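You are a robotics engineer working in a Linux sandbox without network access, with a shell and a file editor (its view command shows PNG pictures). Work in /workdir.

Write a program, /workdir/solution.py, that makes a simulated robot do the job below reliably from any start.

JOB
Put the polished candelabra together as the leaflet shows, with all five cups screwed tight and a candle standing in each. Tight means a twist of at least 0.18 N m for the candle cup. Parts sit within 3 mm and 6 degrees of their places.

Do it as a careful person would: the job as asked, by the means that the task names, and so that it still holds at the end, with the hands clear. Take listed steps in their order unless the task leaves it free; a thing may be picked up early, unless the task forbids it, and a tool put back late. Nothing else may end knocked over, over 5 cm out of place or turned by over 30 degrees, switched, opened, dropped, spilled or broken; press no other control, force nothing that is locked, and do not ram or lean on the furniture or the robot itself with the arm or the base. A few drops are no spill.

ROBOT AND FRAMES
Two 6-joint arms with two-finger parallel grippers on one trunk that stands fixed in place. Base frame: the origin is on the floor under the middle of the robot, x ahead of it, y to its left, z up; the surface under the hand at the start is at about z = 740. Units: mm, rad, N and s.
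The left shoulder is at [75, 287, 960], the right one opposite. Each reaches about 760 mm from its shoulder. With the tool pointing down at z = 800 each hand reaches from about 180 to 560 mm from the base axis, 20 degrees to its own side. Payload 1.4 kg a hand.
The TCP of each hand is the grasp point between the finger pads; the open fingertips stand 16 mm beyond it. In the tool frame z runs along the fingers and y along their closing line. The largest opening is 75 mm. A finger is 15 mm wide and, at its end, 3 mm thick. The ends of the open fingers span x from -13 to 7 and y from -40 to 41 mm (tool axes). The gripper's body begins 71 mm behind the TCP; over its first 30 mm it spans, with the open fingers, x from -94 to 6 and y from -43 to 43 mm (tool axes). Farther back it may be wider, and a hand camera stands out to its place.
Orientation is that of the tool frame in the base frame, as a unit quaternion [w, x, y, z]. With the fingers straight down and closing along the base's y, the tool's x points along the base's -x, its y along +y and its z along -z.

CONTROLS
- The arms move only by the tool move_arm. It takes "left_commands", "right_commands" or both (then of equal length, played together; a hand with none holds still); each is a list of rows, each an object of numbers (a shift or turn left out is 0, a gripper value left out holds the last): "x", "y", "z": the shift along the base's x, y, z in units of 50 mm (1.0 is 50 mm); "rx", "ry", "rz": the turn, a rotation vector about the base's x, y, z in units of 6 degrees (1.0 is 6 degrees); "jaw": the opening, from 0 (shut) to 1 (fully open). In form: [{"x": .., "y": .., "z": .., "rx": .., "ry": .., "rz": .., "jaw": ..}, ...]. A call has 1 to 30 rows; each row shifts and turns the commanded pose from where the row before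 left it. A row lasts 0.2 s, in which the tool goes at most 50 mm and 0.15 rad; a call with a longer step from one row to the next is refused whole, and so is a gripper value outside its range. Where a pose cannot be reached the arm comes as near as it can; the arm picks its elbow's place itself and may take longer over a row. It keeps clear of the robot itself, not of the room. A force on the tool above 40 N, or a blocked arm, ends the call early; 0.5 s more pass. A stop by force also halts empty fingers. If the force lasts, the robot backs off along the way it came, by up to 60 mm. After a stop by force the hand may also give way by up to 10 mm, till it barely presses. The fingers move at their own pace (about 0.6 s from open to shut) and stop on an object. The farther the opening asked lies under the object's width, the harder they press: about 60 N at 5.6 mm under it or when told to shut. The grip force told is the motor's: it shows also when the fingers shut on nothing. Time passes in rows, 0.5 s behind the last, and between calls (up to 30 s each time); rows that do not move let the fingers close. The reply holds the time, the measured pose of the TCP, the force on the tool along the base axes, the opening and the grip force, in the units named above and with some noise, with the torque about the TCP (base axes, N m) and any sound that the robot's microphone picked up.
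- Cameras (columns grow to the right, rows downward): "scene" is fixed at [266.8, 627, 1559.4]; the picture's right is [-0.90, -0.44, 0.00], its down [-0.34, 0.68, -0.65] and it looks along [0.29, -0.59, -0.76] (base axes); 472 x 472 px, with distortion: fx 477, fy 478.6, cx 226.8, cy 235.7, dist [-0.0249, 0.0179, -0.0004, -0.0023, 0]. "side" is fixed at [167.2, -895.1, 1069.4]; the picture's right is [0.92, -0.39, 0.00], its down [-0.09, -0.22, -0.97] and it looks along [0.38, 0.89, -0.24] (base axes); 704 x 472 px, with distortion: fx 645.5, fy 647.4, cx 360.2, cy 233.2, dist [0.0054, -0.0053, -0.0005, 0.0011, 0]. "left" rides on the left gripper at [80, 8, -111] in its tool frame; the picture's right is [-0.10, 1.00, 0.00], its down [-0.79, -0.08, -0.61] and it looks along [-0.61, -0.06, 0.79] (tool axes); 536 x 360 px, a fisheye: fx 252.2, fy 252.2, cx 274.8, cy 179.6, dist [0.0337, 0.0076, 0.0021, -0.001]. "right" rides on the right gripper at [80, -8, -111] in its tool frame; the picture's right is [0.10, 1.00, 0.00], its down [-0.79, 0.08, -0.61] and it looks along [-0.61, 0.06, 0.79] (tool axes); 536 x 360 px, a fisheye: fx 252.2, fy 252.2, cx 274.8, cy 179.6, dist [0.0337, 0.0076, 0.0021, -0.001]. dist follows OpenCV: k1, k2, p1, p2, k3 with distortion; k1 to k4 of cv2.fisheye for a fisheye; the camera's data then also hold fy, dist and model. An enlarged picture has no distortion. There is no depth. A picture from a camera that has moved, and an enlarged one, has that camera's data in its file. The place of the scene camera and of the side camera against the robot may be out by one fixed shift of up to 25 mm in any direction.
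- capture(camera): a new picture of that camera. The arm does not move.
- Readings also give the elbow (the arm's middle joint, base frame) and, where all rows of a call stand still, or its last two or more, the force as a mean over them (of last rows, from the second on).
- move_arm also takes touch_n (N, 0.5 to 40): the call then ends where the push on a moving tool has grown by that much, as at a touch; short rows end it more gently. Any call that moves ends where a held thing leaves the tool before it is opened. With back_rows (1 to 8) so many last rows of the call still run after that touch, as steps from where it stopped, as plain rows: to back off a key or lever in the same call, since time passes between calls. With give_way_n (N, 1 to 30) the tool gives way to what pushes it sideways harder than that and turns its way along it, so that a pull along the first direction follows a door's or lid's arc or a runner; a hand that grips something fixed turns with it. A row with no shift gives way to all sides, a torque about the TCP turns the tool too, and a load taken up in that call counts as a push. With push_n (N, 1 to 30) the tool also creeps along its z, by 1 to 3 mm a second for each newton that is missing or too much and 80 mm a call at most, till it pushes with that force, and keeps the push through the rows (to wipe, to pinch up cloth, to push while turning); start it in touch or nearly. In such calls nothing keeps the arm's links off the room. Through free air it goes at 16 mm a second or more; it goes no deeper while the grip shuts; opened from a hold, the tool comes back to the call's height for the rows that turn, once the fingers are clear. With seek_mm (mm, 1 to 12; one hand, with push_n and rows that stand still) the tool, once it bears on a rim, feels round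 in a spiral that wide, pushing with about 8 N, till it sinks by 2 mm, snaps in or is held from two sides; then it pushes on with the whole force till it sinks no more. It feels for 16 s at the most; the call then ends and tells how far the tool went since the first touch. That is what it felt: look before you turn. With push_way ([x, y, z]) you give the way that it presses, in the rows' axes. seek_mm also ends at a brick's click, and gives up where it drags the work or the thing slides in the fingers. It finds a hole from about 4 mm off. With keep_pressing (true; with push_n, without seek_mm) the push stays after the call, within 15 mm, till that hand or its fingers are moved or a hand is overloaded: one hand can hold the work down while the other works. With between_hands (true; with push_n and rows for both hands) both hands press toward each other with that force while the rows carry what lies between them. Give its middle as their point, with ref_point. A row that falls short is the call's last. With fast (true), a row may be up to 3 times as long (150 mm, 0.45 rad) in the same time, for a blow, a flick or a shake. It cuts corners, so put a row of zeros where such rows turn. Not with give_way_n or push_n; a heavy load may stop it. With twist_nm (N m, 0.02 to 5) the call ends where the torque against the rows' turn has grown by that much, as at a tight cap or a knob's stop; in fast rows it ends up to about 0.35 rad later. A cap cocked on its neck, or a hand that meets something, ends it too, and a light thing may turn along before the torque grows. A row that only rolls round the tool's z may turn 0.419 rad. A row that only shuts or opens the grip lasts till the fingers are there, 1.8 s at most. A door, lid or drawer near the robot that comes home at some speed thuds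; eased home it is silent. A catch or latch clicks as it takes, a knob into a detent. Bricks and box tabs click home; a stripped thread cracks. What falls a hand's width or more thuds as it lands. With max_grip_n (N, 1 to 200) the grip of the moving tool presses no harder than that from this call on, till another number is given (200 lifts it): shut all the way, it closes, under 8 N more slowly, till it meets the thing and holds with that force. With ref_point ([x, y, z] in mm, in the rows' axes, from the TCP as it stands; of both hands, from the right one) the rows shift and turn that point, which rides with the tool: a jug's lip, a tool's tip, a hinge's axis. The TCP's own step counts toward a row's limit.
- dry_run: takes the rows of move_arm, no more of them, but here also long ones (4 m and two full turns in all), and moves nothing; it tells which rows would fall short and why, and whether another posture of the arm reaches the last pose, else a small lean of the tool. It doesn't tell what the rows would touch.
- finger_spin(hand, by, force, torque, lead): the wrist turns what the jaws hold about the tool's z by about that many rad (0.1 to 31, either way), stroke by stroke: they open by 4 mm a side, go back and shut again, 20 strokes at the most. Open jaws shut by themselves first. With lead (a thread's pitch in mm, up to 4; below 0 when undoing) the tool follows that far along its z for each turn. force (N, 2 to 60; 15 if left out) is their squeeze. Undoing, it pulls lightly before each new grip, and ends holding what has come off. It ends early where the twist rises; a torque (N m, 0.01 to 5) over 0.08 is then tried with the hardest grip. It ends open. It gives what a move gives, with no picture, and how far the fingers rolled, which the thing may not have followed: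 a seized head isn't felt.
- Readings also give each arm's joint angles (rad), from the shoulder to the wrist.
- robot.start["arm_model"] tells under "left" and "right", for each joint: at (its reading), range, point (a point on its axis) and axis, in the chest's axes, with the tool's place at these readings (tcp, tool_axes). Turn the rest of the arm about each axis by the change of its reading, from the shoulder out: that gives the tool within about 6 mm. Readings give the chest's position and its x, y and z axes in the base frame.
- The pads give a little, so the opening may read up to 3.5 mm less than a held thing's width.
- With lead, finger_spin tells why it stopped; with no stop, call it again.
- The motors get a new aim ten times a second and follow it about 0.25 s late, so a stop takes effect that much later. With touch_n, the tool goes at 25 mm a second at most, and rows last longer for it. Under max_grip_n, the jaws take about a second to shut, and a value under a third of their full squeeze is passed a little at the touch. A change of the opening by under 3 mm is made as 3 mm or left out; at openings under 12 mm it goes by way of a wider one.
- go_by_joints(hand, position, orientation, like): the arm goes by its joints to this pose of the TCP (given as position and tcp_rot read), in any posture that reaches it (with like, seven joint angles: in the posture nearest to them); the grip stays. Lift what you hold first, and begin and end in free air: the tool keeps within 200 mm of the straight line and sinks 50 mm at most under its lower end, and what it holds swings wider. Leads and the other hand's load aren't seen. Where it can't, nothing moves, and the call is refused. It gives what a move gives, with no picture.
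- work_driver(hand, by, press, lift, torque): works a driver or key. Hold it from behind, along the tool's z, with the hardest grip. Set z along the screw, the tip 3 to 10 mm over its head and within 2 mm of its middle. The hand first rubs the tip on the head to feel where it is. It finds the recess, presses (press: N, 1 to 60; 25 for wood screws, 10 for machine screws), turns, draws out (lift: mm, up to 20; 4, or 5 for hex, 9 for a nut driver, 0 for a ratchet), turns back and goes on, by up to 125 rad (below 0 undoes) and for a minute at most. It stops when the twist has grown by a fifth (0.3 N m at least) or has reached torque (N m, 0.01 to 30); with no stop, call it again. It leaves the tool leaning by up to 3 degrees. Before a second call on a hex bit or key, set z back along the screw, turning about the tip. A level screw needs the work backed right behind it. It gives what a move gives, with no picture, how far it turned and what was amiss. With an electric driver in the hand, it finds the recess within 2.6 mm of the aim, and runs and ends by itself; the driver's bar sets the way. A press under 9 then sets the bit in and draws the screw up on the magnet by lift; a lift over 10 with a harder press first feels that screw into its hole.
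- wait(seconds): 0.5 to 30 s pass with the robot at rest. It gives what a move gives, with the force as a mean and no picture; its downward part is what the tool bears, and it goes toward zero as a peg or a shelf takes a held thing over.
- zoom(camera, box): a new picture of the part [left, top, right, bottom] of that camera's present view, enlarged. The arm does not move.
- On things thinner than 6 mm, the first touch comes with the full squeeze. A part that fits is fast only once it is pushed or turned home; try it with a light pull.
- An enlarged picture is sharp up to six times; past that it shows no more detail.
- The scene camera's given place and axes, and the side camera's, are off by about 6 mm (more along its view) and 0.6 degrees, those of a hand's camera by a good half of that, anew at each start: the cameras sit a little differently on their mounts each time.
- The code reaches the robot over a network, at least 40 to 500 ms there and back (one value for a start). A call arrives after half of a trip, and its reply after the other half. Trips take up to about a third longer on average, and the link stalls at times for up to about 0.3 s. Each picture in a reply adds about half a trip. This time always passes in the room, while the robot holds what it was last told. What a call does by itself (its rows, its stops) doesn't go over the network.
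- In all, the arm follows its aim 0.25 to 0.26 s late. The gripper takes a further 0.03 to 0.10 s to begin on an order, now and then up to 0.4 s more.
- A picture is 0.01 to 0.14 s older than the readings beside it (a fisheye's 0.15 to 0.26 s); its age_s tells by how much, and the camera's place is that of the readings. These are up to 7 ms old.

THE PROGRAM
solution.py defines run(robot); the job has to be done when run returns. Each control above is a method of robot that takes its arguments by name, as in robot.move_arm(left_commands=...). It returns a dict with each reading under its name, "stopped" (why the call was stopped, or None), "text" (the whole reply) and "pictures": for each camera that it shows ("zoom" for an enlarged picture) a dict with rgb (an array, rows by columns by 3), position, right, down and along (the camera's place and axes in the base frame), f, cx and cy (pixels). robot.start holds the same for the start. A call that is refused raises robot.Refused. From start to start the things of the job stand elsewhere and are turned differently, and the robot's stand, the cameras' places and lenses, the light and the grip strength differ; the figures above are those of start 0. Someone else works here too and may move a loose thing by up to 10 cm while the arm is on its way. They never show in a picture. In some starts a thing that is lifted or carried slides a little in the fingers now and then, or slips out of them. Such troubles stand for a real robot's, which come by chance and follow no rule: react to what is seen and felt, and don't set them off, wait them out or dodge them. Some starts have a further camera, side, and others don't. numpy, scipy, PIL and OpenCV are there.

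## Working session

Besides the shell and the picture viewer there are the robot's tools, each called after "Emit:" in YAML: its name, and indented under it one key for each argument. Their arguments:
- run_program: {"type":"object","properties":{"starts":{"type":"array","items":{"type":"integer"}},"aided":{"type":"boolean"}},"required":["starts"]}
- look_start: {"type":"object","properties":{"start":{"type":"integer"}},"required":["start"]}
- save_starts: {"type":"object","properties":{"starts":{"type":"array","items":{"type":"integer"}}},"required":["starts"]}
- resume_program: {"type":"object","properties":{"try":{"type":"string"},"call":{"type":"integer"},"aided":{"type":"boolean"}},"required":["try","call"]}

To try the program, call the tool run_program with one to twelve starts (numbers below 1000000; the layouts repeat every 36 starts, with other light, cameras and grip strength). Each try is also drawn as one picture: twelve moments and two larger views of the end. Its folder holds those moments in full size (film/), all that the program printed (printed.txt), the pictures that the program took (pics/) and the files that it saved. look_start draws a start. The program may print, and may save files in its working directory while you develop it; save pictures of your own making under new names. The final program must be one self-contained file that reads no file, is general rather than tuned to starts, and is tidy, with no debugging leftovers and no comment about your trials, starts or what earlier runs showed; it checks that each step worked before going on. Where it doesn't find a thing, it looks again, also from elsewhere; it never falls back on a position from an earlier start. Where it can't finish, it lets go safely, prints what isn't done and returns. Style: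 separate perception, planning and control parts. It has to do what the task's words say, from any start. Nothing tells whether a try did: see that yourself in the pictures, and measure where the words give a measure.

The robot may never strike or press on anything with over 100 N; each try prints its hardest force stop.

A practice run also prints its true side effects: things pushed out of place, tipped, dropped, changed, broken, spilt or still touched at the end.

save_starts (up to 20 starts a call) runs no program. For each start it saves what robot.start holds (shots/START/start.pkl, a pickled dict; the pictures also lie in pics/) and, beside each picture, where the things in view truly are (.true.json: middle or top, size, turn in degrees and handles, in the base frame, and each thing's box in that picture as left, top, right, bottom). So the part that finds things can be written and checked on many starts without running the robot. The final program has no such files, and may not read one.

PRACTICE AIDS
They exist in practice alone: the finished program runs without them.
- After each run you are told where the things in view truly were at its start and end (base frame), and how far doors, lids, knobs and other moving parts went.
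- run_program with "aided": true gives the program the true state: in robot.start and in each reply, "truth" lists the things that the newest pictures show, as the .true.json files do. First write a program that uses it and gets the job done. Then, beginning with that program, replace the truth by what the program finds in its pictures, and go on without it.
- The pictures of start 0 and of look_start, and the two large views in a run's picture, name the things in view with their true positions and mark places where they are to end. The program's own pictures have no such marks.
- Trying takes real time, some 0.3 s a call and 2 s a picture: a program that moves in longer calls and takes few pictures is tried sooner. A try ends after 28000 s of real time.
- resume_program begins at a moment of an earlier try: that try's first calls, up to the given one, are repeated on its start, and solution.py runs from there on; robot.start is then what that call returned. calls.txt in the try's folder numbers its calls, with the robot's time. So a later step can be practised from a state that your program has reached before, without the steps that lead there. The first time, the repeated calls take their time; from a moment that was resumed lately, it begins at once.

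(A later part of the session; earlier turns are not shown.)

View /tmp/a.png

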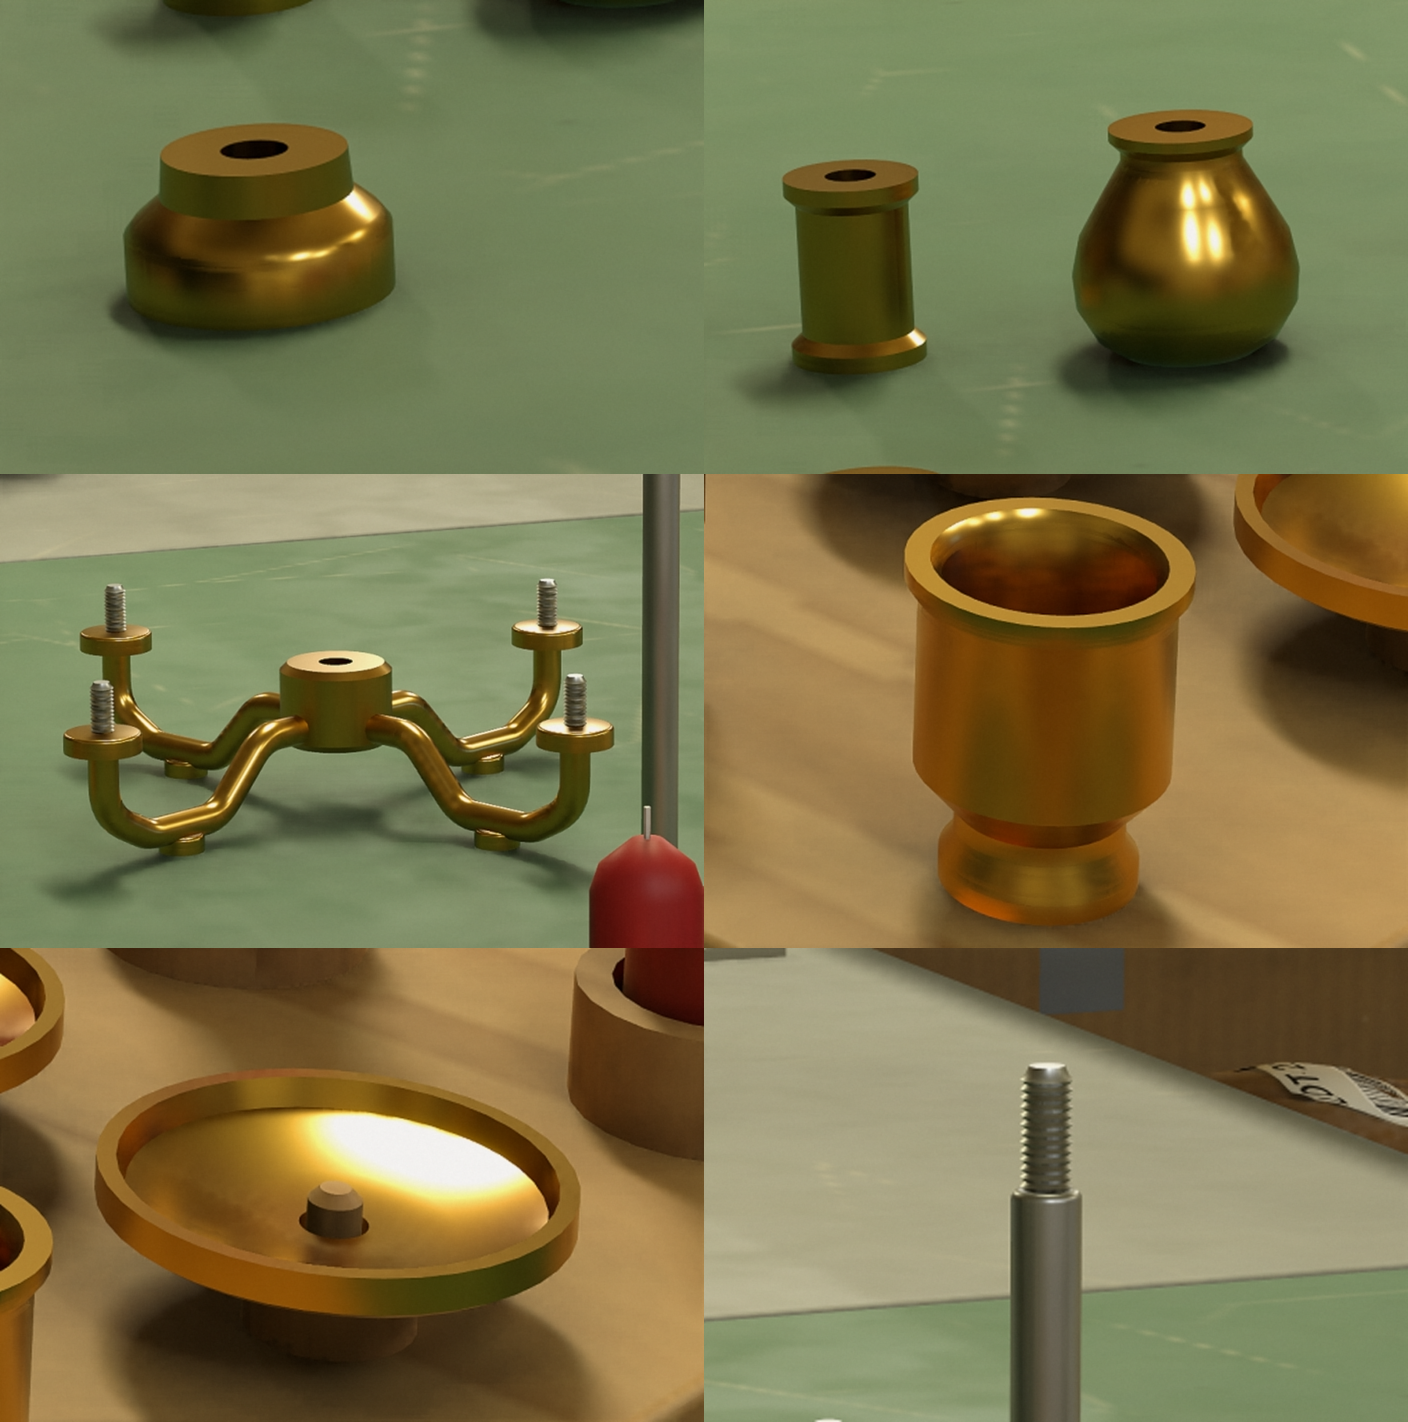

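```bash
cd /workdir && cat > dev/base.py <<'EOF'
import numpy as np, cv2, json, pickle, glob, os
from scipy.spatial.transform import Rotation as Rot
from PIL import Image
def rotv(v): return Rot.from_rotvec(v).as_matrix()
def logr(R): return Rot.from_matrix(R).as_rotvec()
def quat(q): return Rot.from_quat([q[1],q[2],q[3],q[0]]).as_matrix()
def unit(v):
    v=np.asarray(v,float); return v/np.linalg.norm(v,axis=-1,keepdims=True)
def pose(R=np.eye(3),p=(0,0,0)):
    T=np.eye(4); T[:3,:3]=R; T[:3,3]=p; return T
DOWN=np.diag([-1.,1,-1])
def tool_rot(yaw=0,pitch=0,roll=0):
    "degrees; pitch>0: fingers point away from camera side (forward)"
    return rotv([0,0,np.radians(yaw)])@rotv([np.radians(roll),0,0])@rotv([0,-np.radians(pitch),0])@DOWN
J6=[0,1,3,4,5,6]
def skew(a): return np.array([[0,-a[2],a[1]],[a[2],0,-a[0]],[-a[1],a[0],0]])
class Kin:
    def __init__(s,start,side):
        m=start['arm_model'][side]; c=np.array(start['chest position'])
        s.at=np.array(m['at'])[J6]; s.lim=np.array(m['range'])[J6]
        s.pt=np.array(m['point'])[J6]+c; s.ax=unit(np.array(m['axis'])[J6])
        U,_,V=np.linalg.svd(np.array(m['tool_axes']).T)
        s.T0=pose(U@V,np.array(m['tcp'])+c); s.K=[skew(a) for a in s.ax]
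    def chain(s,q):
        R=np.eye(3); t=np.zeros(3); P=[];A=[]
        for i in range(6):
            P.append(R@s.pt[i]+t); A.append(R@s.ax[i])
            d=q[i]-s.at[i]; Ri=np.eye(3)+np.sin(d)*s.K[i]+(1-np.cos(d))*s.K[i]@s.K[i]
            t=t+R@(s.pt[i]-Ri@s.pt[i]); R=R@Ri
        return pose(R,t)@s.T0,np.array(P),np.array(A)
    def fk(s,q): return s.chain(q)[0]
    def jac(s,q):
        T,P,A=s.chain(q); return T,np.vstack([np.cross(A,T[:3,3]-P).T,A.T])
    def ik(s,T,q=None,n=40):
        q=np.array(s.at if q is None else q); W=np.array([1,1,1,200,200,200.])
        for _ in range(n):
            F,J=s.jac(q); e=np.r_[T[:3,3]-F[:3,3],logr(T[:3,:3]@F[:3,:3].T)]*W
            if np.linalg.norm(e)<1e-3: break
            J=J*W[:,None]; d=np.linalg.solve(J.T@J+4*np.eye(6),J.T@e)
            q=q+d*min(1,0.4/np.abs(d).max())
        return q,np.linalg.norm(e)
    def margin(s,q): return np.minimum(q-s.lim[:,0],s.lim[:,1]-q)
class Bot:
    def __init__(s,robot):
        s.r=robot; s.last=robot.start; s.kin={h:Kin(robot.start,h) for h in('left','right')}
        s.cmd={h:s.read(h) for h in s.kin}; s.log=[]
    def read(s,h): return pose(quat(s.last[h+'_tcp_rot']),s.last[h+'_position'])
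    def q(s,h): return np.array(s.last[h+'_joint angles'])[J6]
    def call(s,name,**k):
        r=getattr(s.r,name)(**k)
        if 'clock' in r and 'left_position' in r: s.last=r
        s.log.append((name,k,{a:b for a,b in r.items() if a not in('pictures','text')},{h:s.cmd[h].copy() for h in s.cmd}))
        if r['stopped']: print('STOPPED',r['stopped'])
        return r
    def goto(s,h,T,step=40,jaw=None,rest=0,**k):
        A=s.cmd[h]; d=T[:3,3]-A[:3,3]; w=logr(T[:3,:3]@A[:3,:3].T)
        n=int(max(1,np.ceil(np.linalg.norm(d)/step),np.ceil(np.linalg.norm(w)/(0.13*step/40))))
        row=dict(zip(['x','y','z','rx','ry','rz'],map(float,np.r_[d/n/50,w/n/np.radians(6)])))
        if jaw is not None: row['jaw']=jaw
        rows=[row]*n+[{'x':0}]*rest
        s.cmd[h]=T.copy()
        for i in range(0,len(rows),30): r=s.call('move_arm',**{h+'_commands':rows[i:i+30]},**k)
        return r
    def jaw(s,h,w,**k): return s.call('move_arm',**{h+'_commands':[{'jaw':w/75}]},**k)
    def save(s): pickle.dump(s.log,open('log.pkl','wb'))
class View:
    def __init__(s,p):
        s.rgb=p.get('rgb'); s.pos=np.array(p['position'],float)
        U,_,V=np.linalg.svd(np.array([p['right'],p['down'],p['along']]).T); s.R=U@V
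        s.f=np.array([p['f'],p.get('fy',p['f'])]); s.c=np.array([p['cx'],p['cy']]); s.model=p.get('model'); s.dist=np.array(p.get('dist',[0]*5),float)
    def project(s,P):
        X=(np.atleast_2d(P)-s.pos)@s.R
        if s.model=='fisheye':
            r=np.hypot(X[:,0],X[:,1])+1e-9; th=np.arctan2(r,X[:,2]); k=s.dist
            td=th*(1+k[0]*th**2+k[1]*th**4+k[2]*th**6+k[3]*th**8); xy=X[:,:2]*(td/r)[:,None]
        else:
            xy=X[:,:2]/X[:,2:]
            if s.model=='radial':
                k=s.dist; x,y=xy.T; r2=x*x+y*y; g=1+k[0]*r2+k[1]*r2**2+k[4]*r2**3
                xy=np.c_[x*g+2*k[2]*x*y+k[3]*(r2+2*x*x),y*g+k[2]*(r2+2*y*y)+2*k[3]*x*y]
        return xy*s.f+s.c
    def rays(s,uv):
        uv=np.atleast_2d(np.array(uv,float)); xy=((uv-s.c)/s.f).reshape(-1,1,2)
        if s.model=='fisheye':
            xy=xy[:,0]; td=np.linalg.norm(xy,axis=1)+1e-9; th=td.copy(); k=s.dist
            for _ in range(8): th=td/(1+k[0]*th**2+k[1]*th**4+k[2]*th**6+k[3]*th**8)
            return np.c_[xy*(np.sin(th)/td)[:,None],np.cos(th)]@s.R.T
        if s.model=='radial': xy=cv2.undistortPoints(xy,np.eye(3),s.dist)
        return unit(np.c_[xy[:,0],np.ones(len(xy))])@s.R.T
    def on_z(s,uv,z):
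        d=s.rays(uv); return s.pos+d*((z-s.pos[2])/d[:,2])[:,None]
def load(path):
    p=json.load(open(path[:-4]+'.json')); p['rgb']=np.array(Image.open(path).convert('RGB')); return View(p)
def sheet(ims,cols,out,scale=1):
    ims=[Image.open(i).convert('RGB') if isinstance(i,str) else Image.fromarray(i) if isinstance(i,np.ndarray) else i for i in ims]
    ims=[i.resize((int(i.width*scale),int(i.height*scale)),Image.LANCZOS) for i in ims] if scale!=1 else ims
    w=max(i.width for i in ims); h=max(i.height for i in ims); rows=-(-len(ims)//cols)
    W=Image.new('RGB',(w*cols,h*rows))
    for k,i in enumerate(ims): W.paste(i,((k%cols)*w,(k//cols)*h))
    W.save(out)
EOF
python3 - <<'EOF'
import sys; sys.path.insert(0,'/workdir/dev')
from base import *
st=pickle.load(open('/workdir/shots/0/start.pkl','rb'))
K=Kin(st,'right')
print(K.fk(K.at), quat(st['right_tcp_rot']))
# max reach of right arm along azimuth 45 for rel. yaw / z / pitch
for pitch in (0,-8,15,30):
  for z in (770,820,880,920,950,990):
    out=[]
    for ry in (0,45,90,110,-45,-90,-110):
        best=0; q=None
        for d in range(250,750,5):
            T=pose(tool_rot(30+ry,pitch),[60+d*np.cos(np.radians(30)),-300+d*np.sin(np.radians(30)),z])
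            q,e=K.ik(T,q)
            if e<0.1 and K.margin(q).min()>0.02: best=d
            elif best: break
        out.append(best)
    print(pitch,z,out)
# table & stand edges
v=load('/workdir/shots/0/pics/000_right.png')
print(v.on_z([[230,3],[260,2],[310,5],[218,100],[214,170]],740))
EOF
cat > solution.py <<'EOF'
import sys; sys.path.insert(0,'/workdir/dev')
from base import *
def zoom_at(b,cam,P,half):
    v=View(b.call('capture',camera=cam)['pictures'][cam]); uv=v.project(P)[0]; h=half*v.f[0]/np.linalg.norm(np.array(P)-v.pos)
    H,W=v.rgb.shape[:2]
    box=[int(max(0,uv[0]-h)),int(max(0,uv[1]-h)),int(min(W,uv[0]+h)),int(min(H,uv[1]+h))]
    return b.call('zoom',camera=cam,box=box)
def run(robot):
    b=Bot(robot)
    b.goto('right',pose(tool_rot(0),[330,-300,930]))
    for w in (75,40,0):
        b.jaw('right',w); print(b.last['right_width'])
        b.call('capture',camera='right')
        b.call('zoom',camera='right',box=[175,100,375,234])
    b.jaw('right',50)
    for yaw in (-22,23,68,-67,-112):
        b.goto('right',pose(tool_rot(yaw),[330,-300,930]))
        print(b.last['right_position'],b.last['right_tcp_rot'],b.last['right_joint angles'])
        zoom_at(b,'side',[330,-300,990],130)
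    b.save()
EOF
```

```text
[[-9.99990668e-01  4.14350941e-03 -1.22245129e-03  2.46700000e+02]
 [ 4.15635296e-03  9.99934138e-01 -1.06978971e-02 -4.80900000e+02]
 [ 1.17804394e-03 -1.07028782e-02 -9.99942029e-01  1.02570000e+03]
 [ 0.00000000e+00  0.00000000e+00  0.00000000e+00  1.00000000e+00]] [[-0.99999     0.00398988 -0.00201994]
 [ 0.00400988  0.999942   -0.0099957 ]
 [ 0.00197994 -0.0100037  -0.999948  ]]
0 770 [490, 500, 530, 545, 500, 530, 545]
0 820 [480, 490, 520, 535, 490, 520, 535]
0 880 [460, 470, 500, 515, 470, 500, 515]
0 920 [435, 450, 480, 495, 450, 480, 495]
0 950 [410, 425, 455, 470, 425, 455, 470]
0 990 [360, 375, 405, 420, 375, 405, 420]
-8 770 [455, 475, 525, 555, 475, 525, 555]
-8 820 [445, 465, 520, 545, 465, 520, 545]
-8 880 [415, 440, 500, 530, 440, 500, 530]
-8 920 [385, 410, 475, 510, 410, 475, 510]
-8 950 [350, 380, 450, 490, 380, 450, 490]
-8 990 [275, 315, 400, 445, 315, 400, 445]
15 770 [550, 545, 530, 525, 545, 530, 525]
15 820 [545, 535, 525, 515, 535, 525, 515]
15 880 [525, 520, 500, 485, 520, 500, 485]
15 920 [510, 505, 475, 455, 505, 475, 455]
15 950 [495, 490, 450, 420, 490, 450, 420]
15 990 [470, 455, 395, 340, 455, 395, 340]
30 770 [615, 590, 525, 0, 590, 525, 0]
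30 820 [610, 585, 515, 0, 585, 515, 0]
30 880 [595, 565, 495, 0, 565, 495, 0]
30 920 [580, 555, 465, 0, 555, 465, 0]
30 950 [565, 540, 435, 0, 540, 435, 0]
30 990 [545, 520, 370, 0, 520, 370, 0]
[[ 158.42117544 -556.79627455  740.        ]
 [ 154.88092515 -513.56223656  740.        ]
 [ 151.58315773 -441.90341217  740.        ]
 [ 314.76566663 -572.22757673  740.        ]
 [ 459.86065691 -584.15303773  740.        ]]
```

Emit:
run_program:
  starts: [0]

```text
start 0: the program ran to its end; ended at 19 s after 26 calls; force stops 0; side effects: none; picture: runs/004_start0/film.png
truly, at the start (base frame, mm): candelabra foot middle [560.0, 41.0, 816.0], turned -106.0 degrees; brass collar middle [337.0, 119.0, 750.0], turned -128.0 degrees; brass baluster middle [418.0, 253.0, 761.0], turned -80.0 degrees; brass sleeve middle [361.0, 270.0, 757.0], turned -60.0 degrees; brass arm cross middle [573.0, 294.0, 765.0], turned -63.0 degrees; drip pan middle [428.0, -130.0, 762.0], turned -68.0 degrees; red candle middle [498.0, -101.0, 793.0], turned -68.0 degrees; drip pan middle [453.0, -190.0, 762.0], turned -68.0 degrees; red candle middle [522.0, -162.0, 793.0], turned -68.0 degrees; drip pan middle [478.0, -250.0, 762.0], turned -68.0 degrees; red candle middle [547.0, -222.0, 793.0], turned -68.0 degrees; drip pan middle [502.0, -310.0, 762.0], turned -68.0 degrees; red candle middle [572.0, -282.0, 793.0], turned -68.0 degrees; drip pan middle [527.0, -370.0, 762.0], turned -68.0 degrees; red candle middle [597.0, -342.0, 793.0], turned -68.0 degrees; candle cup middle [359.0, -158.0, 768.0], turned -68.0 degrees
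truly, at the end (base frame, mm): candelabra foot middle [560.0, 41.0, 816.0], turned -106.0 degrees; brass collar middle [337.0, 119.0, 750.0], turned -128.0 degrees; brass baluster middle [418.0, 253.0, 761.0], turned -80.0 degrees; brass sleeve middle [361.0, 270.0, 757.0], turned -60.0 degrees; brass arm cross middle [573.0, 294.0, 765.0], turned -63.0 degrees; drip pan middle [428.0, -130.0, 762.0], turned -68.0 degrees; red candle middle [498.0, -101.0, 793.0], turned -68.0 degrees; drip pan middle [453.0, -190.0, 762.0], turned -68.0 degrees; red candle middle [522.0, -162.0, 793.0], turned -68.0 degrees; drip pan middle [478.0, -250.0, 762.0], turned -68.0 degrees; red candle middle [547.0, -222.0, 793.0], turned -68.0 degrees; drip pan middle [502.0, -310.0, 762.0], turned -68.0 degrees; red candle middle [572.0, -282.0, 793.0], turned -68.0 degrees; drip pan middle [527.0, -370.0, 762.0], turned -68.0 degrees; red candle middle [597.0, -342.0, 793.0], turned -68.0 degrees; candle cup middle [359.0, -158.0, 768.0], turned -68.0 degrees
75.0
40.0
0.0
[331.3, -299.8, 928.8] [-0.003, 0.187, 0.982, 0.0] [-0.051, 0.178, 0.0, 1.836, 1.133, 1.571, 0.325]
[330.6, -299.2, 929.3] [-0.003, -0.195, 0.981, 0.001] [0.056, 0.175, 0.0, 1.838, 1.134, 1.569, -0.337]
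[329.4, -300.7, 930.4] [-0.001, -0.556, 0.831, 0.001] [0.138, 0.087, 0.0, 1.932, 1.124, 1.569, -1.042]
[330.1, -300.1, 930.1] [0.0, 0.55, 0.835, -0.001] [-0.14, 0.091, 0.0, 1.93, 1.121, 1.573, 1.025]
[330.3, -299.9, 929.8] [-0.002, 0.829, 0.56, -0.002] [-0.159, -0.031, 0.0, 2.058, 1.121, 1.573, 1.794]
```

```bash
cd /workdir && ls runs/004_start0/pics/*.png | xargs -n1 basename | tr '\n' ' '; python3 - <<'EOF'
import sys; sys.path.insert(0,'/workdir/dev')
from base import *
f=sorted(glob.glob('/workdir/runs/004_start0/pics/*.png'))[4:]
sheet(f[:6],2,'/tmp/a.png')
sheet([Image.open(x).crop((100,0,604,474)) for x in f[7::2]],3,'/tmp/b.png')
EOF
```

```text
000_left.png 000_right.png 000_scene.png 000_side.png 003_right.png 004_zoom.png 006_right.png 007_zoom.png 009_right.png 010_zoom.png 014_side.png 015_zoom.png 017_side.png 018_zoom.png 021_side.png 022_zoom.png 024_side.png 025_zoom.png 028_side.png 029_zoom.png 
```

View /tmp/a.png

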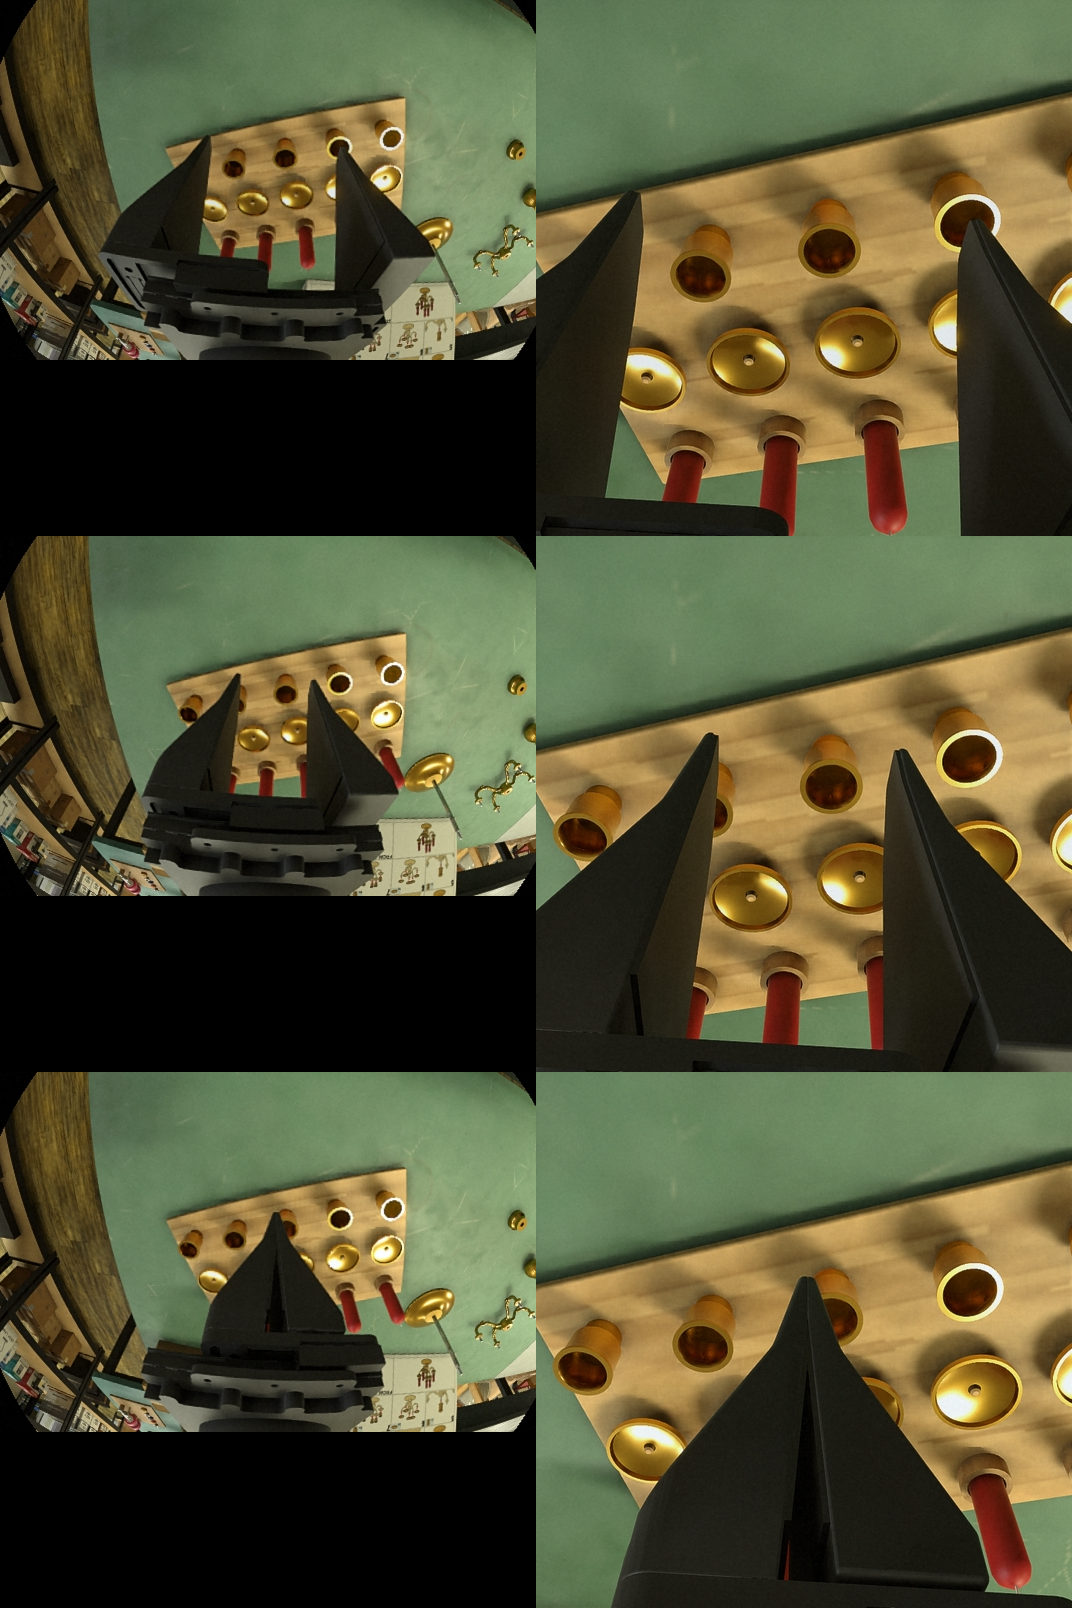

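View /tmp/b.png

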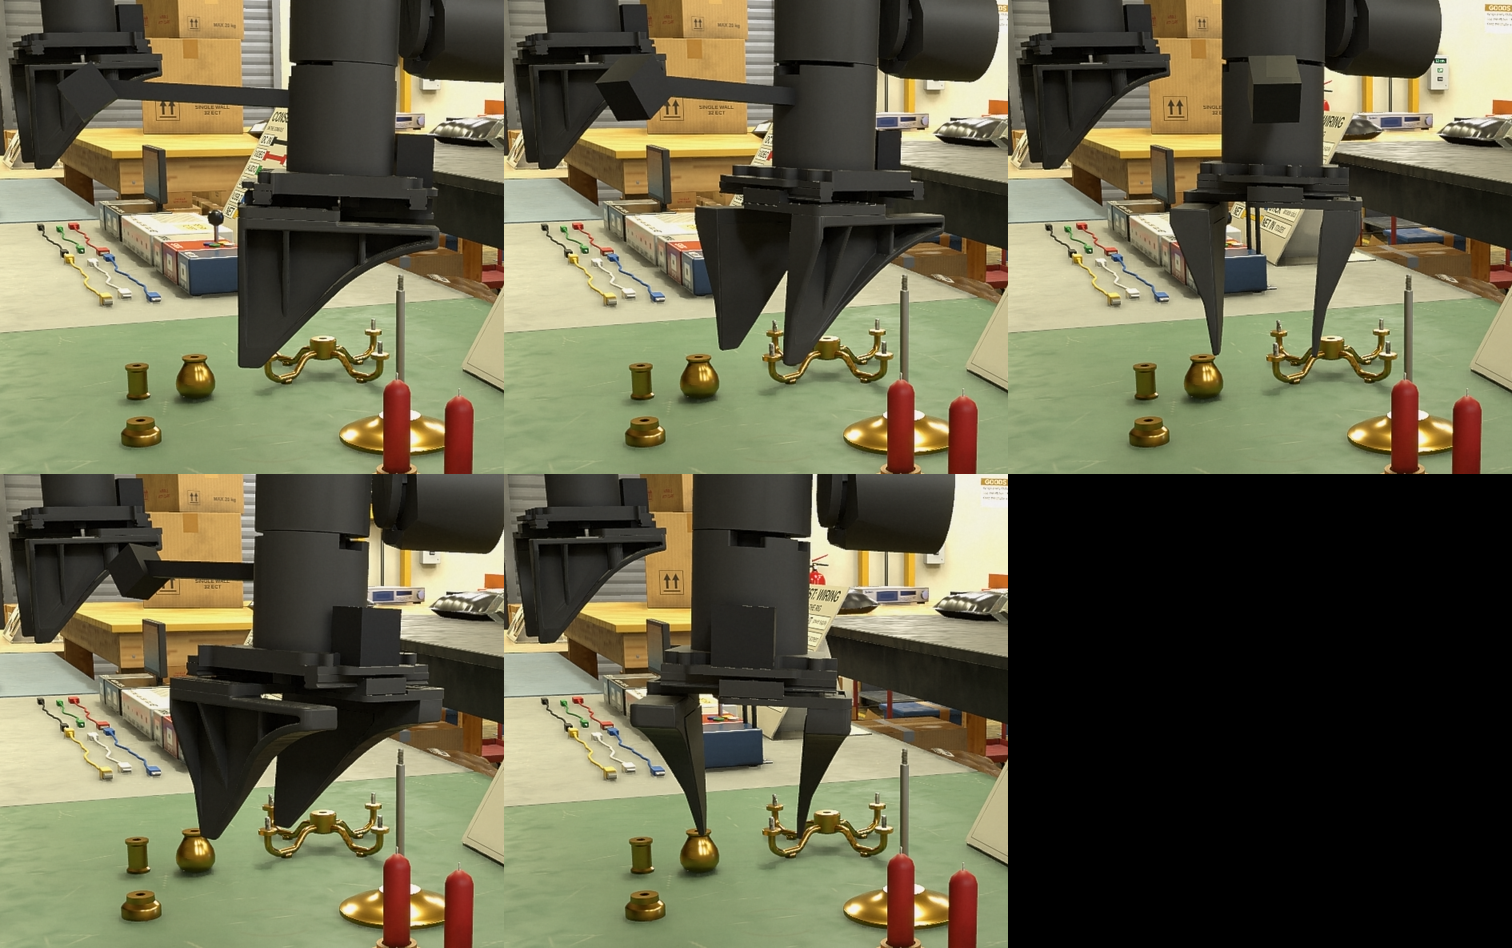

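```bash
cd /workdir
cat > dev/vis.py <<'EOF'
from base import *
class Lathe:
    """solid of revolution; profile (r,z) counter-clockwise: along the bottom outward, up the outside, inward over the top"""
    def __init__(s,profile,place=None,edges=True,tag=None):
        s.p=np.array(profile,float); s.place=np.eye(4) if place is None else place; s.edges=edges; s.tag=tag
        d=np.roll(s.p,-1,0)-s.p; s.len=np.linalg.norm(d,axis=1); s.n=np.c_[d[:,1],-d[:,0]]/s.len[:,None]
        prev=np.roll(s.n,1,0); s.bend=np.arctan2(prev[:,0]*s.n[:,1]-prev[:,1]*s.n[:,0],(prev*s.n).sum(1))
        s.rmax=s.p[:,0].max(); s.z0,s.z1=s.p[:,1].min(),s.p[:,1].max()
    def outline(s,eye,step):
        "eye in local frame -> points, tangents, vertex ids"
        rho=np.hypot(eye[0],eye[1])+1e-9; az=np.arctan2(eye[1],eye[0]); P=[];Tn=[];ids=[]
        for k,(r,z) in enumerate(s.p):
            if r>0.2:
                m=max(12,int(2*np.pi*r/step)); a=(np.arange(m)+0.5)*2*np.pi/m
                f0,f1=[s.n[j,0]*(rho*np.cos(a)-r)+s.n[j,1]*(eye[2]-z)>0 for j in(k-1,k)]
                keep=((f0!=f1)&(s.bend[k]>0))|(f0&f1&(abs(s.bend[k])>0.9))
                a=a[keep]+az
                P.append(np.c_[r*np.cos(a),r*np.sin(a),np.full(len(a),z)]); Tn.append(np.c_[-np.sin(a),np.cos(a),0*a]); ids.append(np.c_[np.full(len(a),k),0*a,a])
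            if s.n[k,0]>0.05:
                c=(r-s.n[k,1]*(eye[2]-z)/s.n[k,0])/rho
                if abs(c)<1:
                    m=int(np.round(s.len[k]/step)); t=(np.arange(m)+0.5)/max(m,1); d=s.p[(k+1)%len(s.p)]-s.p[k]
                    for a in(az+np.arccos(c),az-np.arccos(c)):
                        e=np.array([np.cos(a),np.sin(a),0]); g=d[0]*e+[0,0,d[1]]
                        P.append(r*e+[0,0,z]+t[:,None]*g); Tn.append(np.tile(g/s.len[k],(m,1))); ids.append(np.c_[np.full(m,k),t,np.full(m,a)])
        return np.vstack(P),np.vstack(Tn),np.vstack(ids)
    def hides(s,P,eye,grow=-0.05):
        "does the solid lie between P and the eye? exact ray/cone crossings"
        D=eye-P; L=np.linalg.norm(D,axis=1); D=D/L[:,None]
        c=np.array([0,0,(s.z0+s.z1)/2]); rad=np.hypot(s.rmax,(s.z1-s.z0)/2)+1
        near=np.linalg.norm(np.cross(c-P,D),axis=1)<rad
        out=np.zeros(len(P),bool)
        if not near.any(): return out
        P=P[near];D=D[near];L=L[near][:,None]
        nr,nz=s.n.T; off=(s.p*s.n).sum(1)+grow; nxt=np.roll(s.p,-1,0)
        u=off-nz*P[:,2:]; w=-nz*D[:,2:]
        A=nr**2*(D[:,:2]**2).sum(1)[:,None]-w*w; B=nr**2*(P[:,:2]*D[:,:2]).sum(1)[:,None]-u*w; C=nr**2*(P[:,:2]**2).sum(1)[:,None]-u*u
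        disc=B*B-A*C; disc=np.where(np.abs(nr)<1e-6,0,disc); root=np.sqrt(np.maximum(disc,0)); A=np.where(np.abs(A)<1e-12,1e-12,A)
        hit=np.zeros(A.shape,bool)
        for t in((-B+root)/A,(-B-root)/A):
            r=np.hypot(P[:,:1]+t*D[:,:1],P[:,1:2]+t*D[:,1:2]); z=P[:,2:]+t*D[:,2:]
            along=((r-s.p[:,0])*(nxt-s.p)[:,0]+(z-s.p[:,1])*(nxt-s.p)[:,1])/s.len**2
            hit|=(disc>=0)&(t>0.4)&(t<L)&(along>=0)&(along<=1)&(np.abs(nr*r+nz*z-off)<1e-3)
        out[near]=hit.any(1); return out
def to_local(T,P): return (P-T[:3,3])@T[:3,:3]
def to_world(T,P): return np.asarray(P,float)@T[:3,:3].T+T[:3,3]
def contour(view,body,T,step,others=(),ids=False):
    P=[];Tn=[];I=[]
    for j,l in enumerate(body):
        if not l.edges: continue
        F=T@l.place; p,t,i=l.outline(to_local(F,view.pos),step); P.append(to_world(F,p)); Tn.append(t@F[:3,:3].T); I.append(np.c_[np.full(len(i),j),i])
    P=np.vstack(P);Tn=np.vstack(Tn);I=np.vstack(I)
    uv=view.project(P); H,W=view.rgb.shape[:2]
    keep=(uv>2).all(1)&(uv[:,0]<W-3)&(uv[:,1]<H-3)&((P-view.pos)@view.R[:,2]>10)
    for b,Tb in [(body,T)]+list(others):
        for l in b:
            F=Tb@l.place; k=np.flatnonzero(keep); keep[k[l.hides(to_local(F,P[k]),to_local(F,view.pos))]]=False
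    P=P[keep];Tn=Tn[keep];uv=uv[keep]
    d=view.project(P+0.05*Tn)-uv; n=np.c_[d[:,1],-d[:,0]]/(np.linalg.norm(d,axis=1)[:,None]+1e-12)
    return (P,uv,n,I[keep]) if ids else (P,uv,n)
def normal_jac(view,P,uv,n):
    return np.stack([((view.project(P+0.05*e)-uv)*n).sum(1)/0.05 for e in np.eye(3)],1)
def smooth(view,sigma):
    c=view.__dict__.setdefault('_sm',{})
    if sigma not in c: c[sigma]=cv2.GaussianBlur(np.sqrt(view.rgb.astype(np.float32)+8),(0,0),sigma)
    return c[sigma]
def edge_peaks(view,uv,n,reach,sigma=1.0,keep=6):
    "for each point the strongest edges along its normal: offsets (px) and strengths 0..1"
    img=smooth(view,sigma); h=0.5*sigma; d=np.arange(-reach-2*h,reach+2*h+1e-6,h); t=np.c_[-n[:,1],n[:,0]]
    S=[]
    for k in(-1.5,0,1.5):
        q=(uv+k*sigma*t)[:,None]+d[None,:,None]*n[:,None]; q=q.astype(np.float32)
        S.append(cv2.remap(img,q[...,0],q[...,1],cv2.INTER_CUBIC,borderMode=cv2.BORDER_REPLICATE))
    m=(S[0]+S[1]+S[2])/3; g=np.linalg.norm(m[:,2:]-m[:,:-2],axis=2); cross=np.linalg.norm(S[2]-S[0],axis=2)[:,1:-1]/3
    a,b,c=g[:,:-2],g[:,1:-1],g[:,2:]; pk=(b>a)&(b>=c)
    pos=d[2:-2]+h*0.5*(a-c)/np.minimum(a-2*b+c,-1e-9)
    e=np.maximum(b-1.5*cross[:,1:-1],0); st=np.where(pk,e*e/(e*e+0.2**2),0)
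    o=np.argsort(-st,axis=1)[:,:keep]; return np.take_along_axis(np.where(pk,pos,0),o,1),np.take_along_axis(st,o,1)
def twist(T,x,o):
    R=rotv(x[3:]); return pose(R@T[:3,:3],o+R@(T[:3,3]-o)+x[:3])
def draw(view,items,others=(),step=1.0,up=1):
    im=cv2.resize(view.rgb,None,fx=up,fy=up,interpolation=cv2.INTER_CUBIC) if up!=1 else view.rgb.copy()
    for k,(b,T) in enumerate(items):
        P,uv,n=contour(view,b,T,step,list(others)+items[:k]+items[k+1:])
        for p in (uv+0.5)*up-0.5: cv2.circle(im,(int(round(p[0]*16)),int(round(p[1]*16))),10,(0,255,255),-1,cv2.LINE_AA,4)
    return im
def simple_fit(view,body,T,sig=(10,10,0.01,1e-4,1e-4,1e-4),others=(),stages=((40,3.0),(16,2.0),(6,1.0),(3,1.0)),step=1.0):
    for reach,sg in stages:
        P,uv,n=contour(view,body,T,step,others); G=normal_jac(view,P,uv,n); o=T[:3,3]; J=np.c_[G,np.cross(P-o,G)]
        pos,st=edge_peaks(view,uv,n,reach,sg); x=np.zeros(6)
        for s in np.geomspace(reach/2,max(0.6,reach/10),10):
            w=st*np.exp(-0.5*((pos-(J@x)[:,None])/s)**2); w/=w.sum(1,keepdims=True)+0.2
            x=np.linalg.solve(J.T@(J*w.sum(1)[:,None])/s**2/10+np.diag(1/np.array(sig)**2),J.T@(w*pos).sum(1)/s**2/10)
        T=twist(T,x,o)
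    r=pos-(J@x)[:,None]; return T,(st*np.exp(-0.5*r**2)).max(1).mean()
EOF
cat > dev/prof0.py <<'EOF'
from vis import *
PROF=dict(
collar=[(4.5,0),(18,0),(18,8),(16.5,11),(13,14),(12.6,20),(4.5,20)],
sleeve=[(4.5,0),(11.3,0),(11.3,2.5),(9.6,5),(9.6,29),(11.3,31.5),(11.3,34),(4.5,34)],
baluster=[(4.5,0),(12,0),(17,4),(20,11),(20,18),(16,28),(10.5,37),(12.8,39.5),(12.8,42),(4.5,42)],
cup=[(3,0),(10,0),(10,3),(8,6),(8.5,9),(13,13),(13,33),(14,34),(14,36),(11.4,36),(11.4,16),(0,16),(0,10),(3,10)],
pan=[(3.5,0),(9,0),(24.5,5.5),(24.5,9),(22.3,9),(22.3,6.3),(9,2),(3.5,2)],
foot=[(0,0),(56,0),(56,3),(50,8),(35,14),(17,20),(15,22),(4,22),(4,139),(3,139),(3,152),(2.2,153),(0,153)],
candle=[(0,0),(10.5,0),(10.5,70),(8,76),(3,80),(0,80)],
)
EOF
cat > /tmp/t1.py <<'EOF'
import sys; sys.path.insert(0,'/workdir/dev')
from prof0 import *
d='/workdir/runs/003_start0/pics/'
jobs=[(1,'collar',(337,119,740)),(2,'sleeve',(361,270,740)),(2,'baluster',(418,253,740)),(5,'cup',(458,-398,750)),(6,'pan',(527,-370,758)),(4,'foot',(560,41,740)),(7,'candle',(597,-342,750))]
ims=[]
for k,n,p in jobs:
    v=load(d+f'00{k}_zoom.png'); b=[Lathe(PROF[n])]; T=pose(p=p)
    # coarse shift
    best=None
    for dx in (-10,-5,0,5,10):
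      for dz in (-10,-5,0,5,10):
        T1,s=simple_fit(v,b,pose(p=np.array(p)+dx*v.R[:,0]+dz*v.R[:,1]),sig=(3,3,3,1e-4,1e-4,1e-4),stages=((25,3.),(10,2.),(4,1.)))
        if best is None or s>best[1]: best=(T1,s)
    T,s=best; print(n,T[:3,3]-p,s)
    im=draw(v,[(b,T)],step=1.2); uv=contour(v,b,T,1)[1]; c=((uv.min(0)+uv.max(0))/2).astype(int)
    ims.append(Image.fromarray(im).crop((c[0]-250,c[1]-237,c[0]+250,c[1]+237)))
sheet(ims,3,'/tmp/a.png')
EOF
python3 /tmp/t1.py
```

```text
collar [-4.58895285 -5.78405213 13.24400243] 0.8214494689510987
sleeve [-4.66460223 -4.05987282 13.56713296] 0.4775048660788601
baluster [-2.29285359  4.03677426 11.38633706] 0.4912893113020244
cup [-0.79511722 -1.08037846  6.4029698 ] 0.34079336138310956
pan [-4.66814501 -8.39813047 11.20906614] 0.45571472875567903
foot [-3.70107008 -6.11797087 11.15637484] 0.4517524307780196
candle [-3.47739786 -5.32472278 15.74108546] 0.5526735341426742
```

View /tmp/a.png

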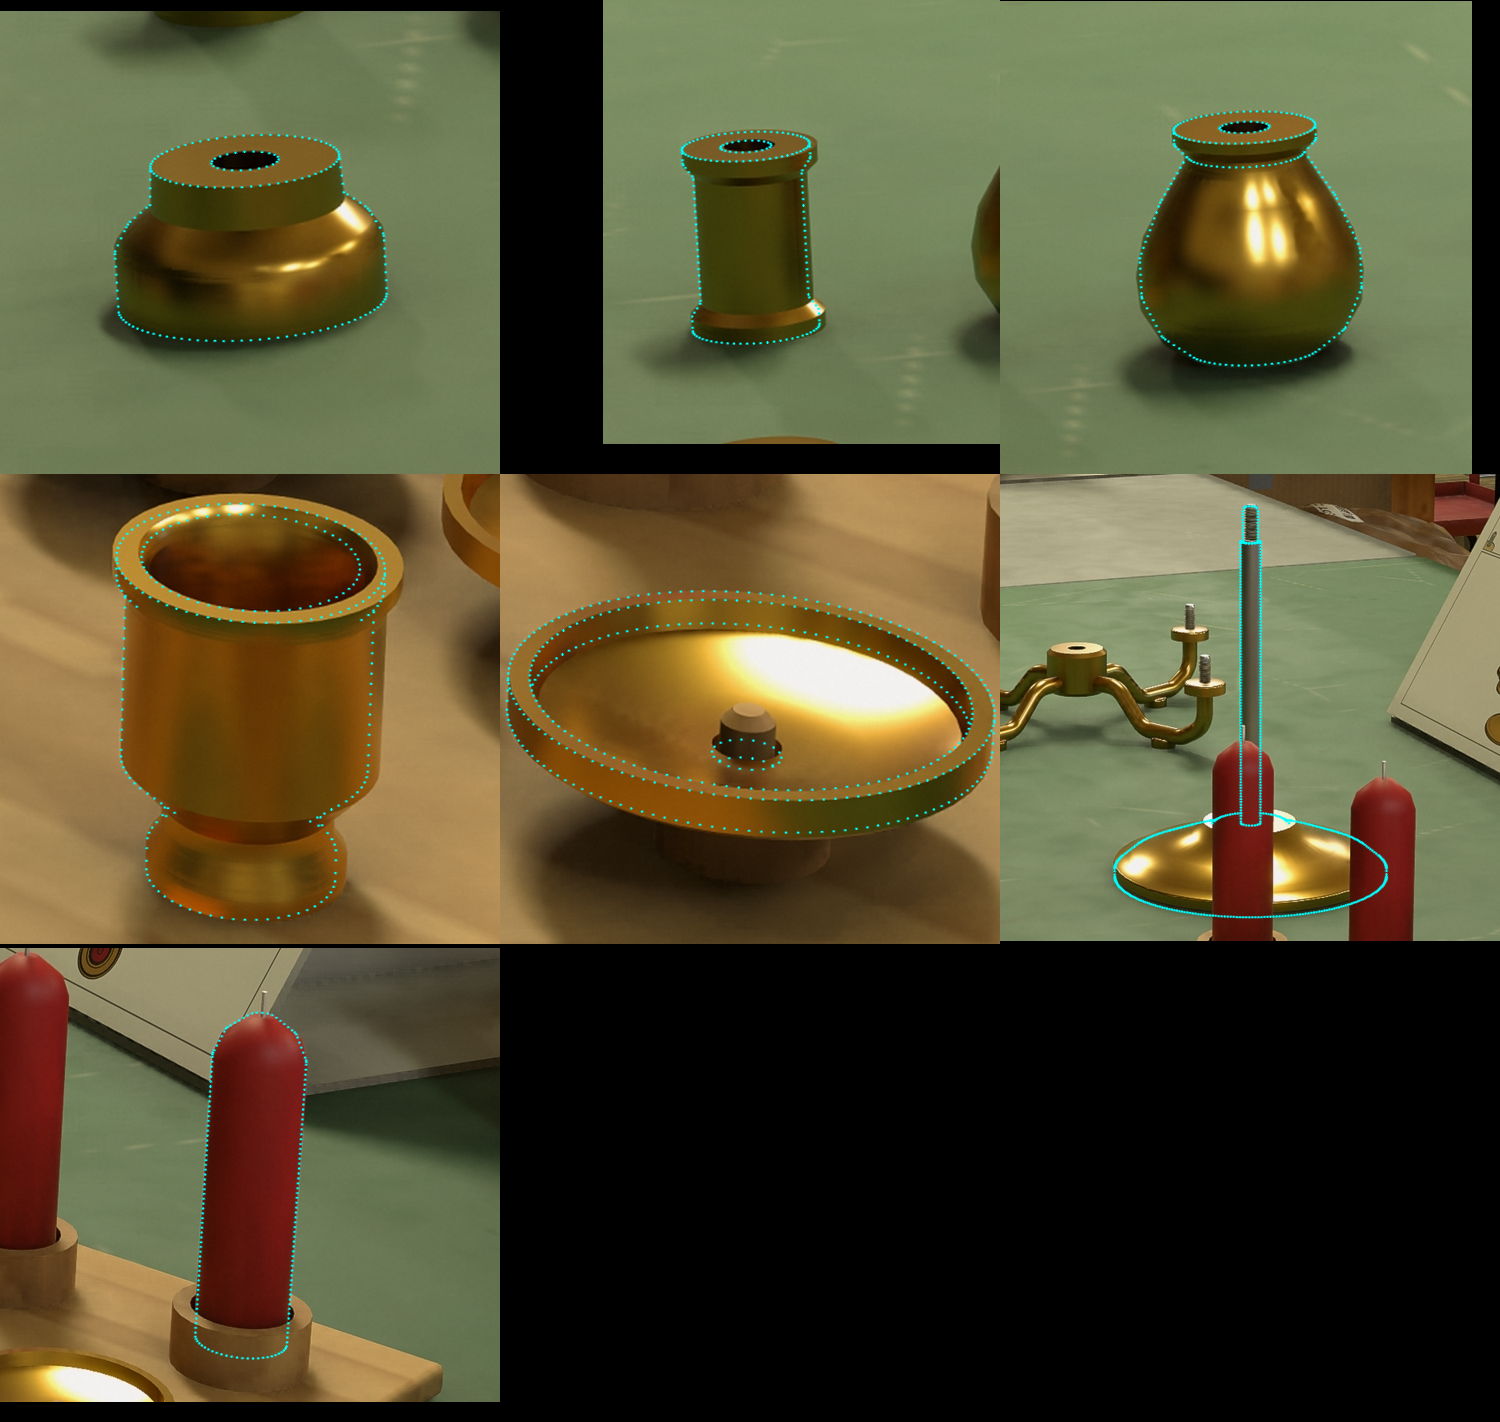

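```bash
cd /workdir && cat > solution.py <<'EOF'
import sys; sys.path.insert(0,'/workdir/dev')
from base import *
def run(robot):
    b=Bot(robot); rng=np.random.default_rng(1); data=[]
    th={}
    for t in robot.start['truth']: th.setdefault(t['name'].split()[-1],[]).append(t)
    def keep(r,tag,h=None):
        p=list(r['pictures'].values())[0]; data.append(dict(tag=tag,pic=p,hand=h,read=b.read(h) if h else None,q=b.q(h) if h else None,cmd=b.cmd[h].copy() if h else None)); return View(p)
    v=View(robot.start['pictures']['side'])
    for n,L in th.items():
        for t in L[::2]:
            c=np.array(t['centre']); uv=v.project(c)[0]; h=(max(t['size'])/2+25)*v.f[0]/np.linalg.norm(c-v.pos)
            if n=='cross': h*=0.8
            box=[int(max(0,uv[0]-h)),int(max(0,uv[1]-h*.67)),int(min(704,uv[0]+h)),int(min(472,uv[1]+h*.67))]
            if n in('foot','candle'): box=[int(max(0,uv[0]-h)),int(max(0,uv[1]-h)),int(min(704,uv[0]+h)),int(min(472,uv[1]+h))]
            try: keep(b.call('zoom',camera='side',box=box),'side '+n)
            except robot.Refused as e: print(e)
    b.goto('left',pose(tool_rot(0),[260,300,960]))
    pans=np.mean([t['centre'] for t in th['pan']],0)
    for h,sg in(('right',-1),('left',1)):
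        n=0
        while n<22:
            tgt=(pans+np.r_[rng.uniform(-60,60),rng.uniform(-110,110),0]) if h=='right' else np.array(th[['cross','foot','cross','baluster','collar','foot'][n%6]][0]['centre'],float)
            tgt[2]=765
            R=tool_rot(rng.uniform(-60,60),rng.uniform(-5,35)); z=rng.uniform(885,960) if h=='right' else rng.uniform(930,980)
            look=R@unit([-0.5,0,0.86]); cam_z=z+(R@[80,0,-111])[2]; cam=tgt-look*((tgt[2]-cam_z)/look[2]); T=pose(R,cam-R@[80,0,-111])
            q,e=b.kin[h].ik(T,b.q(h))
            if e>0.1 or b.kin[h].margin(q).min()<0.08 or T[0,3]<235 or T[1,3]*sg<-40: continue
            b.goto(h,T,rest=2); n+=1
            keep(b.call('capture',camera=h),'wide',h); keep(b.call('zoom',camera=h,box=[155,60,395,221]),'zoom',h)
        b.goto(h,pose(tool_rot(0),[260,sg*380,960]))
    pickle.dump((data,robot.start),open('data.pkl','wb')); b.save()
EOF
```

```text
(no output)
```

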